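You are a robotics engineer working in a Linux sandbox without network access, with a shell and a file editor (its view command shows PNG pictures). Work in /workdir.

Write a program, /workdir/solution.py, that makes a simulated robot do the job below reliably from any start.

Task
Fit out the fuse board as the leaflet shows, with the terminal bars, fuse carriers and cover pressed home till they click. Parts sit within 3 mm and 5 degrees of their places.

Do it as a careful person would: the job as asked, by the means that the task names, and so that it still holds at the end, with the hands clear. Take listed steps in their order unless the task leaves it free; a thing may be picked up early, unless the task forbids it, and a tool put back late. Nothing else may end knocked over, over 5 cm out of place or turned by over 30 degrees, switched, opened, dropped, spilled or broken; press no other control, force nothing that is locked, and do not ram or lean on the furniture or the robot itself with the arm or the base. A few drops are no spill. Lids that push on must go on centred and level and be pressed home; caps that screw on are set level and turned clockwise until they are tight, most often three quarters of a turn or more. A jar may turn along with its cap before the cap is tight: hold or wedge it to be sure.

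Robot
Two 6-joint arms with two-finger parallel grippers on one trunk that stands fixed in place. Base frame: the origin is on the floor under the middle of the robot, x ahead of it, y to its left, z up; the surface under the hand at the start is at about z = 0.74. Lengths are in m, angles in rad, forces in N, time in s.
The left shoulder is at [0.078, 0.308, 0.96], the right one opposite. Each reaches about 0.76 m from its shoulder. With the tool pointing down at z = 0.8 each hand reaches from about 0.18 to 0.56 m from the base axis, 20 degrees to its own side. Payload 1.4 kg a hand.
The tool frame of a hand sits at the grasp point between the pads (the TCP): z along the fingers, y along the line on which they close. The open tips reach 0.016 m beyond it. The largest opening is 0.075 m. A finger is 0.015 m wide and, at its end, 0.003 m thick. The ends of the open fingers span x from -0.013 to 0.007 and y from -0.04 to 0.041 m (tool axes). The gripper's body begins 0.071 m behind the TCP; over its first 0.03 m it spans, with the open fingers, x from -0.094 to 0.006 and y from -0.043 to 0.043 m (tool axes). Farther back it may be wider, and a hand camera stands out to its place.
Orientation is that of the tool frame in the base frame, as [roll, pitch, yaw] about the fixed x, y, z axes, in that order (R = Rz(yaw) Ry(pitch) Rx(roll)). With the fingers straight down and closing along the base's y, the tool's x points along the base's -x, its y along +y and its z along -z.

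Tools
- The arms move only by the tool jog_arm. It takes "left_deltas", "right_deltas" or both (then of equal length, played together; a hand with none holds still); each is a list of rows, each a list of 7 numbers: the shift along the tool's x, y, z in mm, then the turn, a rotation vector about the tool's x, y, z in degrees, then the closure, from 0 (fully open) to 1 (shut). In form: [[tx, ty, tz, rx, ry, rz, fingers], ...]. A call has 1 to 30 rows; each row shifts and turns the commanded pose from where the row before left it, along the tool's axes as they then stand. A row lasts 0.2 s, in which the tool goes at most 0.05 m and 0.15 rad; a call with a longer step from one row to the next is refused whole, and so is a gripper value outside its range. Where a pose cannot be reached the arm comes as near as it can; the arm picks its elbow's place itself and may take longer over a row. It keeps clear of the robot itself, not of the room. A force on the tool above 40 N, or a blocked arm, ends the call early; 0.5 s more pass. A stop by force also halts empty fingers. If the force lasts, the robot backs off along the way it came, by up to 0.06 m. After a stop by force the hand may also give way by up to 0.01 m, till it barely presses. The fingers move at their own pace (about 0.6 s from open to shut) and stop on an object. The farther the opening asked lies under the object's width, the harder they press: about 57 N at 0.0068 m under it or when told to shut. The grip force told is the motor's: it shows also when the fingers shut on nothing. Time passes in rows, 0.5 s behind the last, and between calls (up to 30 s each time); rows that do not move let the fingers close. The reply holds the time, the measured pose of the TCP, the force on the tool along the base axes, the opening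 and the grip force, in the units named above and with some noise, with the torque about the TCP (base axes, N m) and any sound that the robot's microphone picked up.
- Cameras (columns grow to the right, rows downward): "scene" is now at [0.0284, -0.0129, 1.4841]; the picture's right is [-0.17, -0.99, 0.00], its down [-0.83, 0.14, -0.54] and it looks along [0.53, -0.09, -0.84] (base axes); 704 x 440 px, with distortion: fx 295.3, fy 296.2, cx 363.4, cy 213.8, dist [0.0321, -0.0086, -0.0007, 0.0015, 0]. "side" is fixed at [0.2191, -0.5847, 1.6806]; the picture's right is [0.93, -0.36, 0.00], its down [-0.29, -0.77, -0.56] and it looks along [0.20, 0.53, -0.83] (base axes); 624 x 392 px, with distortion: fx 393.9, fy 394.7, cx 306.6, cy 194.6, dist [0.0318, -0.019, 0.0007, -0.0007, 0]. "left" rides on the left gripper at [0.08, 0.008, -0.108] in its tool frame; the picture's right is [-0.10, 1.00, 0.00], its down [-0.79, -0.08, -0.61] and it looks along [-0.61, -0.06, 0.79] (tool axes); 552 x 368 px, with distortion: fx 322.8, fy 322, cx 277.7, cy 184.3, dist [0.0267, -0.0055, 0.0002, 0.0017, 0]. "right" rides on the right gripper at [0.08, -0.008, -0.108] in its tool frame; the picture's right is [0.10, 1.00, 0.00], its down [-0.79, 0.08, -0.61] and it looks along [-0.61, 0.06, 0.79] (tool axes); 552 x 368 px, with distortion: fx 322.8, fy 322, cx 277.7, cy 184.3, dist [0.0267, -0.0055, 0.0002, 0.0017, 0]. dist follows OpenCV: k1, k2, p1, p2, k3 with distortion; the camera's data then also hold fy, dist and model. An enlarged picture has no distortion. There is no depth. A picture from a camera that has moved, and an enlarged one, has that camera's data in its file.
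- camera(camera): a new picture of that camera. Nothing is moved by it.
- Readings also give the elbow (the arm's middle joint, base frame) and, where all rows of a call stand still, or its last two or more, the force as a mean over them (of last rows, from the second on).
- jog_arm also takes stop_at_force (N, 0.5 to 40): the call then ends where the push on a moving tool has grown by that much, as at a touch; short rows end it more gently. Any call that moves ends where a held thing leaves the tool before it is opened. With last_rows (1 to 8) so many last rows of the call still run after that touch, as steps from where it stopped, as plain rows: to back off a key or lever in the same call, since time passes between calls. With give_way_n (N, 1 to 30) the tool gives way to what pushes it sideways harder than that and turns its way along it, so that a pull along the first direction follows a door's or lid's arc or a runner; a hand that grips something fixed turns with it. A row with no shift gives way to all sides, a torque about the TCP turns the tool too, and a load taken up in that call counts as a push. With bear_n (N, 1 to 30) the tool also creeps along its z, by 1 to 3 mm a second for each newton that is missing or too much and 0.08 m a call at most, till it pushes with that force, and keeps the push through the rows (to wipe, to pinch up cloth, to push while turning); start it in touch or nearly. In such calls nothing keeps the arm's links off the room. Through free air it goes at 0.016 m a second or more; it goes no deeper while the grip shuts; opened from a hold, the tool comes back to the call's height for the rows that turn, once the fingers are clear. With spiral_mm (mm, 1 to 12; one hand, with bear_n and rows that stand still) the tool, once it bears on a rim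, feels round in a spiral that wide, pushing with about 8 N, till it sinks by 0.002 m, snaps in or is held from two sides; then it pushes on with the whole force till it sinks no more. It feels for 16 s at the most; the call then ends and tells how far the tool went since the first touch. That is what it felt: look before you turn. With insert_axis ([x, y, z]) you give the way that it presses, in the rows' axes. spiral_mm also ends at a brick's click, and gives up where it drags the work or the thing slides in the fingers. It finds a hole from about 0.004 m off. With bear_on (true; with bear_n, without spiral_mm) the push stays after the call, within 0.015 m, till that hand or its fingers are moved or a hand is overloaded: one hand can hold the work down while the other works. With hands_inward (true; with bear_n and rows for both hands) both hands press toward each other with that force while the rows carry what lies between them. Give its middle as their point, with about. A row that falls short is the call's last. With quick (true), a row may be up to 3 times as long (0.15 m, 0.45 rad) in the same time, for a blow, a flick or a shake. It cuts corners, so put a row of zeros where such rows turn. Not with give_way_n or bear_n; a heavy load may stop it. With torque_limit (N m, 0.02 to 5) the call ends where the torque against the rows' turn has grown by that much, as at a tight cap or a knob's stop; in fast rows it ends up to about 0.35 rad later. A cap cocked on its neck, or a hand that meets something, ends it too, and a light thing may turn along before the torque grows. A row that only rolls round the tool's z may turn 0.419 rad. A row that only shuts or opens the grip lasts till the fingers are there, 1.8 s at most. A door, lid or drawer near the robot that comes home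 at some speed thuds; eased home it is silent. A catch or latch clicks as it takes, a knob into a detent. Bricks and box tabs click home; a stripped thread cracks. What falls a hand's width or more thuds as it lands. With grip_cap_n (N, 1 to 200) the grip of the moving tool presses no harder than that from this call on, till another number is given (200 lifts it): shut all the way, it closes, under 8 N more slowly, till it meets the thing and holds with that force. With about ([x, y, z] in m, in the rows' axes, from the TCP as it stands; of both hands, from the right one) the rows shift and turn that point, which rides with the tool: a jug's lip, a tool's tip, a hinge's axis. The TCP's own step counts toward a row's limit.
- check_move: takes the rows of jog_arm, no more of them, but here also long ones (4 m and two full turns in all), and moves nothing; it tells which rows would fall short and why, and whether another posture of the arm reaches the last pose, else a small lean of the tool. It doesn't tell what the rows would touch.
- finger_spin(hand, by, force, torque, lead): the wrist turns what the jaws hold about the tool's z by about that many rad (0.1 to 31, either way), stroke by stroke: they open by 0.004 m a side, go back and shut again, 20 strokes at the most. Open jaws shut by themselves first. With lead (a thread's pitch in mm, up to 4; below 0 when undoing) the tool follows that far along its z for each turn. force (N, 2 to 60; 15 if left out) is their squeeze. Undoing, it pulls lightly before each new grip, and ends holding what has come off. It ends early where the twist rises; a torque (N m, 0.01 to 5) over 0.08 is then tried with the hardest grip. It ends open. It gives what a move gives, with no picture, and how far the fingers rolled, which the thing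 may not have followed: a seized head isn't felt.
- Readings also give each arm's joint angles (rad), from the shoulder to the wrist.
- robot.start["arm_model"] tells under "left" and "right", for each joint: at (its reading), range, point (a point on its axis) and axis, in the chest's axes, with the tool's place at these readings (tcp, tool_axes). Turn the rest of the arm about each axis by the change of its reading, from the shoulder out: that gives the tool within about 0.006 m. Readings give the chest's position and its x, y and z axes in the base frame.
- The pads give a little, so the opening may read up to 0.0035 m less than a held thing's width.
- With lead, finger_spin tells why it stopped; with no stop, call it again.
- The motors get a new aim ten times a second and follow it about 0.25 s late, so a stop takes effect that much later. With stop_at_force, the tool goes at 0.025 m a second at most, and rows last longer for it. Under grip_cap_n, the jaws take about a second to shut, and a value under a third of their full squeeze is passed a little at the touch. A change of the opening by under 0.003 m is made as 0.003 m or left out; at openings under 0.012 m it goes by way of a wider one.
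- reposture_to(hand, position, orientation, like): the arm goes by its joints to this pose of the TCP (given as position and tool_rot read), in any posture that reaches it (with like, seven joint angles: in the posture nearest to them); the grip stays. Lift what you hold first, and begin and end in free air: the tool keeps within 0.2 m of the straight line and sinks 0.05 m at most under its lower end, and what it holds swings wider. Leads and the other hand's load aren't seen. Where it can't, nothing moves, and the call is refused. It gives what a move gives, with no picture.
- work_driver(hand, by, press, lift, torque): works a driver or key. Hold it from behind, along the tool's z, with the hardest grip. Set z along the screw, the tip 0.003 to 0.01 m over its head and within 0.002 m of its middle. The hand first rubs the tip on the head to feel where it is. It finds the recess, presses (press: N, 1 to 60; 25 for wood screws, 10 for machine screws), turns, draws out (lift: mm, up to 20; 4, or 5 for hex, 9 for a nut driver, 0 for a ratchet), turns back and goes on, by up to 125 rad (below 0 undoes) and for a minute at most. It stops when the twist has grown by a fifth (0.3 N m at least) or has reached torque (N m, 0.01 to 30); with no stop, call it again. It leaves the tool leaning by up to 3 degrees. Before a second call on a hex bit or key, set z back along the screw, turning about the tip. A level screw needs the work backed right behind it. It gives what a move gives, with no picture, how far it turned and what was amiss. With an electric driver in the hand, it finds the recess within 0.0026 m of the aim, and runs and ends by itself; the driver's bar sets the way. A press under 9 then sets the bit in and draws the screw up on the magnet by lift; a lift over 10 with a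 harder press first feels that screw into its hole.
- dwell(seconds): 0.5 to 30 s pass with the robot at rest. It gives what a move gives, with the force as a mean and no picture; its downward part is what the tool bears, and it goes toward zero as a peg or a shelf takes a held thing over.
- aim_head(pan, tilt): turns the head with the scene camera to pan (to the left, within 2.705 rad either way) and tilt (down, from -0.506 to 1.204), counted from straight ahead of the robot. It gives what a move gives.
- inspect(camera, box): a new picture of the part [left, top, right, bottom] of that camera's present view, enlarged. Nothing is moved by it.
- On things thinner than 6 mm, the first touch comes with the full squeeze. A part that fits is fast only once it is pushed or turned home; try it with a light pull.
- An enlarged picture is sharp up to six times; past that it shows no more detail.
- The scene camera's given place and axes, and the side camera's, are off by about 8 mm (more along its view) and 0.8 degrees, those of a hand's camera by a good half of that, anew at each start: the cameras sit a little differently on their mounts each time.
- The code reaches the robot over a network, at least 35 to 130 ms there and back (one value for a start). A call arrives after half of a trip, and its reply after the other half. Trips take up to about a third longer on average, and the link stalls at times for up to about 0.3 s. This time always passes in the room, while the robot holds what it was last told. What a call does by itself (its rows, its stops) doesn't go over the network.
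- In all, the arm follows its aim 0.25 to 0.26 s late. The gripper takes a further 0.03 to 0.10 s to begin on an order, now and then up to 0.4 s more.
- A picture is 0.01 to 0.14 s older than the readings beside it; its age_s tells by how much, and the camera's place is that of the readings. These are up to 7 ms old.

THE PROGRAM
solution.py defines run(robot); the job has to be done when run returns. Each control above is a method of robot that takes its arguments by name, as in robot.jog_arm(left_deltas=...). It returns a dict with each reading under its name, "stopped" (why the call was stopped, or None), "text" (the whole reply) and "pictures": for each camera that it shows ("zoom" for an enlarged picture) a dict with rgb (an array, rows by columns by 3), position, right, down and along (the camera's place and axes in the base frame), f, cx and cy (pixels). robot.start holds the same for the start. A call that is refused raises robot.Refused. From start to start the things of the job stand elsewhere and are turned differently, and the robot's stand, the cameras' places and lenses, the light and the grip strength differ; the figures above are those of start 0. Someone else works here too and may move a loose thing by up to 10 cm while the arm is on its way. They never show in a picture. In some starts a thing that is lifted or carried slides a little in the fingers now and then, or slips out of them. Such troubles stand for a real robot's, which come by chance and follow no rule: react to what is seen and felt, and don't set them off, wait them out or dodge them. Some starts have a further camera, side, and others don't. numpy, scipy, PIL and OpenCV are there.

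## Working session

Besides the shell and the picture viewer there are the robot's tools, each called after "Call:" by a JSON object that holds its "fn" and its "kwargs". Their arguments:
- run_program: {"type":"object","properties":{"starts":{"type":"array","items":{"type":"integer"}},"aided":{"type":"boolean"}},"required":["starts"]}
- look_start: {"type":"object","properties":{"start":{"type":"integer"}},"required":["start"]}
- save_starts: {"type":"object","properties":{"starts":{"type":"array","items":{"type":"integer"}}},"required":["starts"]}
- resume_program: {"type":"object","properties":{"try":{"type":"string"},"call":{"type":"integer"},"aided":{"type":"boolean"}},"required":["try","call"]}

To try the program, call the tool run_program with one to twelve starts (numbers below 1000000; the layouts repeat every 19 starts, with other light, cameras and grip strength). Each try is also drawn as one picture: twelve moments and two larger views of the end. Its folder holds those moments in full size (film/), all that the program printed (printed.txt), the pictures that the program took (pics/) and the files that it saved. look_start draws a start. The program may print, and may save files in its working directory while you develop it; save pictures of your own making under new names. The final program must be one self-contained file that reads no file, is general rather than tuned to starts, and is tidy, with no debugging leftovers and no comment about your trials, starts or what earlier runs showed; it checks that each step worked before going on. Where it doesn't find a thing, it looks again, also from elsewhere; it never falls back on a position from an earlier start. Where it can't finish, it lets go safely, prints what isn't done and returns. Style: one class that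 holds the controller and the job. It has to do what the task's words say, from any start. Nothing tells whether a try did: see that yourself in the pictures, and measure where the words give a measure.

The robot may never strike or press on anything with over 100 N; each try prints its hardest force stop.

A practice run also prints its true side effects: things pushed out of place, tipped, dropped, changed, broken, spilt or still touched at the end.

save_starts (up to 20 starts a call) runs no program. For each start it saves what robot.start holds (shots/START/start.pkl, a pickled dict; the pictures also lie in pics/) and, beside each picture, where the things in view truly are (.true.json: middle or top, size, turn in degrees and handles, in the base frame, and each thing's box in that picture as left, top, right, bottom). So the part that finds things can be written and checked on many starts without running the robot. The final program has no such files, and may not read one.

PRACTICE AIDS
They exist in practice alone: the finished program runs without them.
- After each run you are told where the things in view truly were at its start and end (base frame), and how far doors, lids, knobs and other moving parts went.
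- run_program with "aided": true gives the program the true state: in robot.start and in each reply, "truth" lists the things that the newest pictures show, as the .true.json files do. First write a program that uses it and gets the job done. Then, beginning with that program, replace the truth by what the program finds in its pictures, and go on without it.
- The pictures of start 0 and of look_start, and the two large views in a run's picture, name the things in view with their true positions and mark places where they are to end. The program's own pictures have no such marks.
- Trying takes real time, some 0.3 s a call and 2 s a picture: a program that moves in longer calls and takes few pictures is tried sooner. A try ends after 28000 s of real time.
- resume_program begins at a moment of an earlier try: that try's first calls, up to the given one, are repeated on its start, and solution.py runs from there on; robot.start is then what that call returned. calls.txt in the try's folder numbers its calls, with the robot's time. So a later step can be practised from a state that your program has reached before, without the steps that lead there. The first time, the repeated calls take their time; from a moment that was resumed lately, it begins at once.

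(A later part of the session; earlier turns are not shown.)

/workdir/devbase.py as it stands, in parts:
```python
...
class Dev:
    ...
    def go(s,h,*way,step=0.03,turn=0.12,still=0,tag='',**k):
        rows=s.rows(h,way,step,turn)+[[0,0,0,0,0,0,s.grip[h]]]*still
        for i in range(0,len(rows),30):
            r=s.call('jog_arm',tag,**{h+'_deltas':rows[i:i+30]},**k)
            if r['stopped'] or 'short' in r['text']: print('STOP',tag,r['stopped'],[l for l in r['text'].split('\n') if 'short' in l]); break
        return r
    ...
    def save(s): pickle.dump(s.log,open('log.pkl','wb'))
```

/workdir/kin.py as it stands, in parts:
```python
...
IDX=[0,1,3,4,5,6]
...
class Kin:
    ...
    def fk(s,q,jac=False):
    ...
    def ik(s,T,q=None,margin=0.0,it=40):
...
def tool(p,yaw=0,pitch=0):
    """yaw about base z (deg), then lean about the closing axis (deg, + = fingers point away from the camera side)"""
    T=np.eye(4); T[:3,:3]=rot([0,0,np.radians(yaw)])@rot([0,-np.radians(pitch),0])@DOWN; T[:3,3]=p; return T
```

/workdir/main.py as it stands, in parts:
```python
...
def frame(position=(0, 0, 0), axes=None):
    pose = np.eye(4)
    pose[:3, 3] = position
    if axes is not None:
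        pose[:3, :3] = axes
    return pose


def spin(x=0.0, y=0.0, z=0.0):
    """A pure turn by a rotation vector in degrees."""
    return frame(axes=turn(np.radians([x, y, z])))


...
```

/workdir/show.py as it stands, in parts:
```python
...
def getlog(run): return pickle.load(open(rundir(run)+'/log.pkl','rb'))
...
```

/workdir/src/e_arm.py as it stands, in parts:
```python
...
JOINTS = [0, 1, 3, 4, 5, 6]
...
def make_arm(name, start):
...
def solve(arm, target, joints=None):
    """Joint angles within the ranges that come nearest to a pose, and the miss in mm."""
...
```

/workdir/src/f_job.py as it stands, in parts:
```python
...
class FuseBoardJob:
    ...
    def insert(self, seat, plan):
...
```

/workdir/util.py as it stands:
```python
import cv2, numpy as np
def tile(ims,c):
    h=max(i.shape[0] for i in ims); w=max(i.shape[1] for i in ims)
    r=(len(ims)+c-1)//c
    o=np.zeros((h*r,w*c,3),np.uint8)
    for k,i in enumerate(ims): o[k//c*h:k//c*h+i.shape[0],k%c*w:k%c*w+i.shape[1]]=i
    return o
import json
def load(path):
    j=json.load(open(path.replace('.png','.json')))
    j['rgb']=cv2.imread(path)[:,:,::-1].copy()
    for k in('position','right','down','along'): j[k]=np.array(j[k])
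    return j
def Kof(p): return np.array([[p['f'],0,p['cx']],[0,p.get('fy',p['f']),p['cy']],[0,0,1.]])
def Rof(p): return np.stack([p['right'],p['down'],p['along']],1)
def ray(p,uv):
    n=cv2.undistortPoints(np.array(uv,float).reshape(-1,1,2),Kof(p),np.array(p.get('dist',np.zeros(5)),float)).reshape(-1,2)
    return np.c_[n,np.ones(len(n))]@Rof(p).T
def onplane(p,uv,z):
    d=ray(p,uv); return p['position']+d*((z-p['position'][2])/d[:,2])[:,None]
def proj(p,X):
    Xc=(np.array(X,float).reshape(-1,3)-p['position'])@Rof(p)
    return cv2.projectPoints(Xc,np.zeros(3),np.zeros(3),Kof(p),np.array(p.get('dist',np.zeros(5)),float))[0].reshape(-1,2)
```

```bash
cd /workdir; python3 show.py 012 41,75,87,134,177,193 3; cat > tmp/tr.py <<'E'
import sys; sys.path.insert(0,'/workdir')
from show import *
np.set_printoptions(precision=2,suppress=True,linewidth=200,formatter={'float':lambda x:f'{x:6.2f}'})
L=getlog(sys.argv[1]); h=sys.argv[2]; a,b=map(int,sys.argv[3:5])
st=pickle.load(open('shots/0/start.pkl','rb')); arm=make_arm(h,st)
pose=lambda r:frame(np.array(r[h+'_position'])*1000,Rotation.from_euler('xyz',r[h+'_tool_rot']).as_matrix())
aim=pose(st); qp=None
for n,name,k,r in L.calls:
    for row in k.get(h+'_deltas',[]): aim=aim@frame(row[:3])@spin(*row[3:6])
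    if r['stopped']: aim=pose(r)
    if a<=n<=b:
        q=solve(arm,pose(r),np.array(r[h+'_joint angles'])[JOINTS])[0]; qa=solve(arm,aim,q)[0]
        if qp is None: qp,qap=q,qa
        print(n,pose(r)[:3,3],'dcmd',np.degrees(qa-qap)[:4],'dq',np.degrees(q-qp)[:4],'lead',np.degrees(qa-q)[:4]); qp,qap=q,qa
E
python3 tmp/tr.py 012 left 42 82
```

```text
42 [379.10 272.40 771.70] dcmd [  0.00   0.00   0.00   0.00] dq [  0.00   0.00   0.00   0.00] lead [ -0.29   0.35   0.22  -0.22]
43 [377.20 274.20 764.90] dcmd [ -0.06   1.02   0.12  -0.87] dq [ -0.21   1.05   0.42  -1.08] lead [ -0.14   0.31  -0.08  -0.01]
44 [377.40 273.30 760.50] dcmd [  0.15   0.77  -0.09  -0.80] dq [  0.13   0.85  -0.03  -0.71] lead [ -0.12   0.22  -0.15  -0.10]
45 [377.60 273.70 760.60] dcmd [  0.02  -0.09  -0.07  -0.09] dq [ -0.07   0.01  -0.05   0.04] lead [ -0.03   0.13  -0.17  -0.23]
46 [378.60 272.50 760.30] dcmd [  0.06  -0.07  -0.01  -0.09] dq [  0.13   0.04   0.03  -0.34] lead [ -0.09   0.02  -0.21   0.02]
47 [380.50 272.60 761.30] dcmd [ -0.03  -0.09  -0.03   0.15] dq [ -0.06  -0.03  -0.29   0.09] lead [ -0.06  -0.05   0.05   0.08]
48 [380.00 273.00 761.20] dcmd [  0.01  -0.07   0.17   0.09] dq [ -0.04   0.04  -0.04   0.17] lead [ -0.01  -0.16   0.27   0.00]
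49 [380.00 273.00 761.30] dcmd [  0.04  -0.11   0.20  -0.03] dq [ -0.01  -0.05   0.06  -0.06] lead [  0.04  -0.22   0.41   0.04]
50 [380.00 273.10 761.20] dcmd [  0.05  -0.07   0.16   0.02] dq [ -0.02   0.02   0.01  -0.02] lead [  0.10  -0.30   0.56   0.08]
51 [375.80 273.50 759.70] dcmd [  0.06  -0.08   0.16   0.03] dq [  0.02  -0.10   0.68  -0.13] lead [  0.14  -0.28   0.03   0.23]
52 [375.80 273.60 759.70] dcmd [  0.00   0.00  -0.00   0.00] dq [ -0.02   0.08  -0.13   0.17] lead [  0.16  -0.36   0.16   0.06]
53 [373.60 273.90 762.90] dcmd [ -0.00  -1.00  -0.26   1.26] dq [ -0.03  -0.61   0.00   1.01] lead [  0.19  -0.75  -0.10   0.31]
54 [371.80 275.00 776.90] dcmd [ -0.19  -2.15  -0.82   3.51] dq [ -0.13  -2.38  -0.50   3.16] lead [  0.12  -0.52  -0.43   0.67]
56 [370.30 274.90 815.40] dcmd [ -0.13  -5.71  -2.83   8.82] dq [  0.01  -5.35  -3.08   9.07] lead [ -0.02  -0.88  -0.17   0.41]
57 [525.10 125.50 820.00] dcmd [ 14.92  38.71 -66.36  27.03] dq [ 14.80  38.06 -66.66  27.18] lead [  0.11  -0.24   0.13   0.27]
58 [524.60 126.20 816.80] dcmd [  0.11  -0.01   0.83  -0.67] dq [  0.09   0.10   0.54  -0.45] lead [  0.12  -0.34   0.41   0.05]
60 [524.10 125.00 813.00] dcmd [  0.16  -0.03   1.60  -1.86] dq [  0.20   0.07   0.74  -0.89] lead [  0.08  -0.44   1.28  -0.92]
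61 [524.60 125.70 808.50] dcmd [ -0.03  -0.06   0.60  -0.68] dq [ -0.13  -0.19   1.39  -1.57] lead [  0.18  -0.31   0.49  -0.02]
62 [524.60 124.90 807.20] dcmd [  0.06   0.06  -0.37   0.42] dq [  0.12   0.04   0.22  -0.36] lead [  0.12  -0.29  -0.10   0.76]
63 [523.10 125.50 810.00] dcmd [ -0.03   0.03  -0.52   0.67] dq [  0.02  -0.05  -0.56   1.07] lead [  0.08  -0.21  -0.06   0.36]
64 [523.40 125.60 810.00] dcmd [ -0.04   0.07  -0.13  -0.08] dq [ -0.02   0.08  -0.15   0.08] lead [  0.06  -0.23  -0.04   0.21]
65 [524.70 124.10 812.40] dcmd [ -0.02   0.01  -0.03  -0.12] dq [  0.12   0.13  -0.79   0.44] lead [ -0.07  -0.34   0.73  -0.36]
66 [523.90 126.40 809.40] dcmd [ -0.10  -0.08   0.53  -0.43] dq [ -0.21  -0.00   0.70  -0.45] lead [  0.03  -0.42   0.56  -0.35]
68 [524.60 125.80 808.70] dcmd [ -0.09  -0.40   0.52  -0.57] dq [ -0.02  -0.20   0.54  -0.71] lead [ -0.04  -0.62   0.54  -0.20]
69 [524.50 125.90 808.20] dcmd [ -0.05  -0.15  -0.01   0.10] dq [  0.01   0.01   0.09  -0.08] lead [ -0.10  -0.78   0.44  -0.02]
70 [524.20 125.70 808.70] dcmd [ -0.06  -0.16  -0.07   0.16] dq [  0.02   0.05  -0.21   0.27] lead [ -0.17  -0.99   0.58  -0.13]
71 [523.80 126.00 810.00] dcmd [ -0.07  -0.19   0.08  -0.03] dq [ -0.02  -0.23   0.14   0.09] lead [ -0.23  -0.95   0.52  -0.25]
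72 [524.10 126.40 811.20] dcmd [ -0.06  -0.03  -0.02  -0.09] dq [ -0.14  -0.17   0.05  -0.01] lead [ -0.15  -0.82   0.45  -0.33]
73 [523.70 125.40 810.20] dcmd [  0.04   0.09  -0.05  -0.09] dq [  0.16   0.03   0.17  -0.21] lead [ -0.28  -0.76   0.23  -0.22]
74 [524.60 127.00 810.80] dcmd [ -0.08   0.06  -0.17   0.06] dq [ -0.24  -0.07  -0.00  -0.02] lead [ -0.12  -0.63   0.06  -0.14]
76 [525.90 126.70 811.70] dcmd [ -0.04   0.21   0.33  -0.62] dq [ -0.03   0.03  -0.26  -0.02] lead [ -0.13  -0.45   0.65  -0.74]
77 [527.60 125.80 809.10] dcmd [ -0.01   0.32   0.87  -1.02] dq [  0.06   0.15   0.32  -0.89] lead [ -0.20  -0.27   1.20  -0.86]
78 [527.20 125.90 807.60] dcmd [ -0.07   0.32   0.82  -0.54] dq [  0.01  -0.22   0.78  -0.70] lead [ -0.27   0.27   1.25  -0.71]
79 [527.60 127.00 807.10] dcmd [ -0.07   0.69   0.31  -0.26] dq [ -0.17  -0.03   0.17  -0.19] lead [ -0.17   0.99   1.39  -0.78]
80 [527.30 126.20 807.10] dcmd [  0.10   0.72   0.14  -0.07] dq [  0.14  -0.26   0.50  -0.43] lead [ -0.22   1.98   1.02  -0.43]
81 [527.30 126.60 806.70] dcmd [ -0.03   0.69  -0.25   0.24] dq [ -0.07   0.27  -0.42   0.36] lead [ -0.18   2.40   1.19  -0.55]
82 [527.30 126.90 806.10] dcmd [  0.02   0.50   0.04  -0.01] dq [ -0.04   0.08  -0.01  -0.02] lead [ -0.13   2.82   1.24  -0.54][ WARN:0@0.413] global loadsave.cpp:275 findDecoder imread_('/workdir/runs/012_start0/pics/041_zoom.png'): can't open/read file: check file path/integrity
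Traceback (most recent call last):
  File "/workdir/show.py", line 17, in <module>
    im=cv2.resize(cv2.imread(f'{rundir(run)}/pics/{c:03d}_zoom.png'),None,fx=zoom,fy=zoom,interpolation=cv2.INTER_CUBIC)
cv2.error: OpenCV(4.12.0) /io/opencv/modules/imgproc/src/resize.cpp:4208: error: (-215:Assertion failed) !ssize.empty() in function 'resize'
```

View /workdir/tmp/a.png

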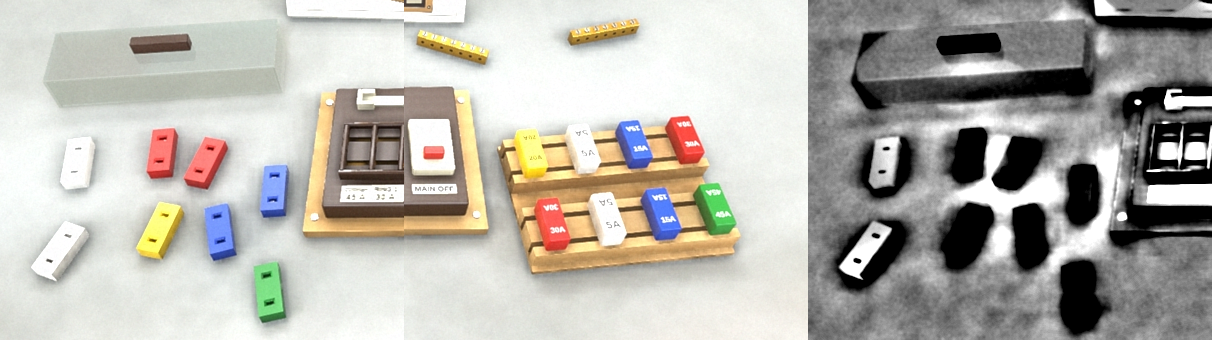

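```bash
cd /workdir; ls runs/012_start0/pics | grep png | tr '\n' ' ' | head -c 400; echo; sed -n 1,6p runs/012_start0/calls.txt | cut -c1-200; cat > tmp/reg.py <<'E'
import sys; sys.path.insert(0,'/workdir')
from show import *
import matplotlib; matplotlib.use('Agg'); import matplotlib.pyplot as plt
E
python3 -c "import matplotlib" ; cat > exp.py <<'E'
def run(robot):
    d=Dev(robot); np.set_printoptions(precision=2,suppress=True,linewidth=200,formatter={'float':lambda x:f'{x:6.2f}'})
    h='left'; K=d.kin[h]; d.grip[h]=.7
    def qnow(): return K.ik(d.pose(h),np.array(d.r[h+'_joint angles'])[IDX])[0]
    base=tool([.50,.06,.86],0,28); d.go(h,base); q0,_=K.ik(base,qnow())
    def show(t): print(f'{t:12s}',d.r['clock'],np.degrees(qnow()-q0))
    show('go')
    # J6 alone moves: do the others creep?
    for i in range(10): d.go(h,K.fk(q0+np.radians([0,0,0,0,0,.5*(i%2==0)]))); show('j6')
    for i in range(3): d.go(h,*[K.fk(q0+np.radians([0,0,0,0,0,.5*(k%2==0)])) for k in range(10)]); show('j6x10')
    for i in range(3): d.go(h,K.fk(q0+np.radians([0,0,0,0,0,.5*(i%2==0)])),still=4); show('j6+still')
    for i in range(12): d.go(h,K.fk(q0+np.radians([.1*(i+1),0,0,0,0,0]))); show(f'j1 {.1*(i+1):.1f}')
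    for i in range(12): d.go(h,K.fk(q0+np.radians([1.2,0,.2*(i+1),0,0,0]))); show(f'j3 {.2*(i+1):.1f}')
    for i in range(3): d.go(h,still=1); show('still')
    d.save()
E
cat kin.py devbase.py exp.py > solution.py
```

```text
000_left.png 000_right.png 000_scene.png 000_side.png 003_zoom.png 008_zoom.png 012_zoom.png 013_zoom.png 014_zoom.png 015_zoom.png 016_zoom.png 021_zoom.png 023_zoom.png 026_zoom.png 034_zoom.png 036_zoom.png 039_zoom.png 048_zoom.png 051_zoom.png 067_zoom.png 072_zoom.png 081_zoom.png 090_zoom.png 103_zoom.png 109_zoom.png 112_zoom.png 127_zoom.png 134_zoom.png 143_zoom.png 156_zoom.png 165_zoom
1 1.2 s jog_arm
2 2.3 s jog_arm
3 2.4 s inspect
4 4.8 s jog_arm
5 5.9 s jog_arm
6 7.7 s jog_armTraceback (most recent call last):
  File "<string>", line 1, in <module>
    import matplotlib
ModuleNotFoundError: No module named 'matplotlib'
```

Call:
{"fn": "run_program", "kwargs": {"starts": [0]}}

```text
start 0: the program ran to its end; ended at 45 s after 44 calls; force stops 0; side effects: none; picture: runs/013_start0/film.png
truly, at the start (base frame, m): green fuse shield middle [0.379, 0.273, 0.747], turned -100.0 degrees; red fuse shield middle [0.566, 0.333, 0.747], turned -104.0 degrees; white fuse shield middle [0.483, 0.4, 0.747], turned -65.0 degrees; blue fuse shield middle [0.379, 0.107, 0.747], turned -64.0 degrees; red fuse shield middle [0.527, 0.279, 0.747], turned -93.0 degrees; yellow fuse shield middle [0.382, 0.206, 0.747], turned -78.0 degrees; white fuse shield middle [0.483, 0.35, 0.747], turned -84.0 degrees; blue fuse shield middle [0.524, 0.22, 0.747], turned -96.0 degrees; green fuse carrier middle [0.429, -0.437, 0.767], turned -77.0 degrees; red fuse carrier middle [0.394, -0.285, 0.767], turned -77.0 degrees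; white fuse carrier middle [0.484, -0.318, 0.767], turned -77.0 degrees; blue fuse carrier middle [0.418, -0.387, 0.767], turned -77.0 degrees; red fuse carrier middle [0.507, -0.419, 0.767], turned -77.0 degrees; yellow fuse carrier middle [0.472, -0.267, 0.767], turned -77.0 degrees; white fuse carrier middle [0.406, -0.336, 0.767], turned -77.0 degrees; blue fuse carrier middle [0.496, -0.369, 0.767], turned -77.0 degrees
truly, at the end (base frame, m): green fuse shield middle [0.379, 0.273, 0.747], turned -100.0 degrees; red fuse shield middle [0.566, 0.333, 0.747], turned -104.0 degrees; white fuse shield middle [0.483, 0.4, 0.747], turned -65.0 degrees; blue fuse shield middle [0.379, 0.107, 0.747], turned -64.0 degrees; red fuse shield middle [0.527, 0.279, 0.747], turned -93.0 degrees; yellow fuse shield middle [0.382, 0.206, 0.747], turned -78.0 degrees; white fuse shield middle [0.483, 0.35, 0.747], turned -84.0 degrees; blue fuse shield middle [0.524, 0.22, 0.747], turned -96.0 degrees; green fuse carrier middle [0.429, -0.437, 0.767], turned -77.0 degrees; red fuse carrier middle [0.394, -0.285, 0.767], turned -77.0 degrees; white fuse carrier middle [0.484, -0.318, 0.767], turned -77.0 degrees; blue fuse carrier middle [0.418, -0.387, 0.767], turned -77.0 degrees; red fuse carrier middle [0.507, -0.419, 0.767], turned -77.0 degrees; yellow fuse carrier middle [0.472, -0.267, 0.767], turned -77.0 degrees; white fuse carrier middle [0.406, -0.336, 0.767], turned -77.0 degrees; blue fuse carrier middle [0.496, -0.369, 0.767], turned -77.0 degrees
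52  -0.43  -0.29   0.23]
j6           6.6 [ -0.04  -0.30   0.35   0.00  -0.11   0.26]
j6           7.4 [ -0.12  -0.23   0.27  -0.04  -0.22   0.23]
j6           8.2 [ -0.12  -0.30   0.36  -0.15  -0.12   0.30]
j6           8.9 [ -0.16  -0.19   0.21  -0.02  -0.19   0.29]
j6           9.7 [ -0.11  -0.10   0.09  -0.06  -0.19   0.23]
j6           10.4 [ -0.07  -0.13   0.08  -0.00  -0.17   0.26]
j6           11.2 [ -0.07  -0.12   0.09  -0.02  -0.17   0.26]
j6x10        13.8 [ -0.09  -0.06  -0.09   0.05  -0.16   0.33]
j6x10        16.3 [ -0.10  -0.05  -0.06   0.08  -0.14   0.34]
j6x10        18.9 [ -0.06  -0.07   0.02   0.03  -0.12   0.38]
j6+still     20.4 [ -0.06  -0.07   0.02   0.03  -0.12   0.38]
j6+still     22.0 [ -0.07  -0.05  -0.01   0.04  -0.12   0.37]
j6+still     23.6 [ -0.03  -0.03  -0.04   0.06  -0.11   0.41]
j1 0.1       24.3 [  0.02   0.01   0.07  -0.17  -0.13   0.18]
j1 0.2       25.1 [  0.00  -0.01   0.13  -0.21  -0.14   0.16]
j1 0.3       25.9 [  0.25   0.03   0.05  -0.15  -0.08   0.28]
j1 0.4       26.6 [  0.21   0.00   0.09  -0.20  -0.17   0.19]
j1 0.5       27.4 [  0.41  -0.05   0.22  -0.27  -0.14   0.26]
j1 0.6       28.4 [  0.54  -0.04   0.47  -0.26  -0.16   0.08]
j1 0.7       29.1 [  0.57   0.02  -0.04   0.18  -0.15   0.11]
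j1 0.8       29.9 [  0.67   0.07  -0.09   0.19  -0.15   0.10]
j1 0.9       30.6 [  0.79   0.01   0.03   0.10  -0.21   0.19]
j1 1.0       31.4 [  0.89  -0.13   0.14   0.01  -0.17  -0.10]
j1 1.1       32.2 [  0.97  -0.00  -0.05   0.16  -0.24  -0.11]
j1 1.2       32.9 [  0.97  -0.06   0.10   0.08  -0.24  -0.10]
j3 0.2       33.7 [  1.06   0.05   0.10   0.08  -0.28  -0.05]
j3 0.4       34.5 [  1.11   0.02   0.46  -0.12  -0.18   0.02]
j3 0.6       35.2 [  1.12   0.01   0.84  -0.39  -0.22  -0.04]
j3 0.8       36.0 [  1.17   0.13   0.58   0.27  -0.13  -0.08]
j3 1.0       36.7 [  1.13  -0.03   0.95  -0.09  -0.15  -0.05]
j3 1.2       37.8 [  1.23   0.03   1.44  -0.12  -0.06   0.00]
j3 1.4       38.6 [  1.07  -0.03   1.85  -0.54  -0.20  -0.11]
j3 1.6       39.3 [  1.17  -0.01   1.93  -0.48  -0.13  -0.02]
j3 1.8       40.1 [  1.12  -0.03   2.81  -0.90  -0.18  -0.07]
j3 2.0       40.9 [  1.13  -0.07   2.70  -0.52  -0.11  -0.02]
j3 2.2       41.6 [  1.11  -0.12   2.79  -0.56  -0.24  -0.13]
j3 2.4       42.4 [  1.23  -0.03   2.71  -0.46  -0.17  -0.01]
still        43.1 [  1.20  -0.04   2.78  -0.52  -0.18  -0.03]
still        43.9 [  1.16  -0.04   2.78  -0.53  -0.19  -0.07]
still        44.7 [  1.16  -0.04   2.78  -0.53  -0.19  -0.07]
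```

```bash
cd /workdir && ls && wc -l src/* && cat build.py
```

```text
build.py
devbase.py
exp.py
kin.py
main.py
pics
runs
shots
show.py
solution.py
src
start0
tmp
util.py
vis.py
visdev.py
   75 src/a_head.py
   91 src/b_models.py
  250 src/c_vision.py
   97 src/d_find.py
   47 src/dev.py
  139 src/e_arm.py
  411 src/f_job.py
 1110 total
import sys,glob,re
src=''.join(open(f).read() for f in sorted(glob.glob('/workdir/src/[a-f]_*.py')))
open('/workdir/main.py','w').write(src)
if 'final' in sys.argv: out=''.join(l for l in src.splitlines(True) if not l.rstrip().endswith('#DEV'))
else: out=src+'\n'+open('/workdir/src/dev.py').read()+''.join(open(f).read() for f in sys.argv[1:])
open('/workdir/solution.py','w').write(out)
```

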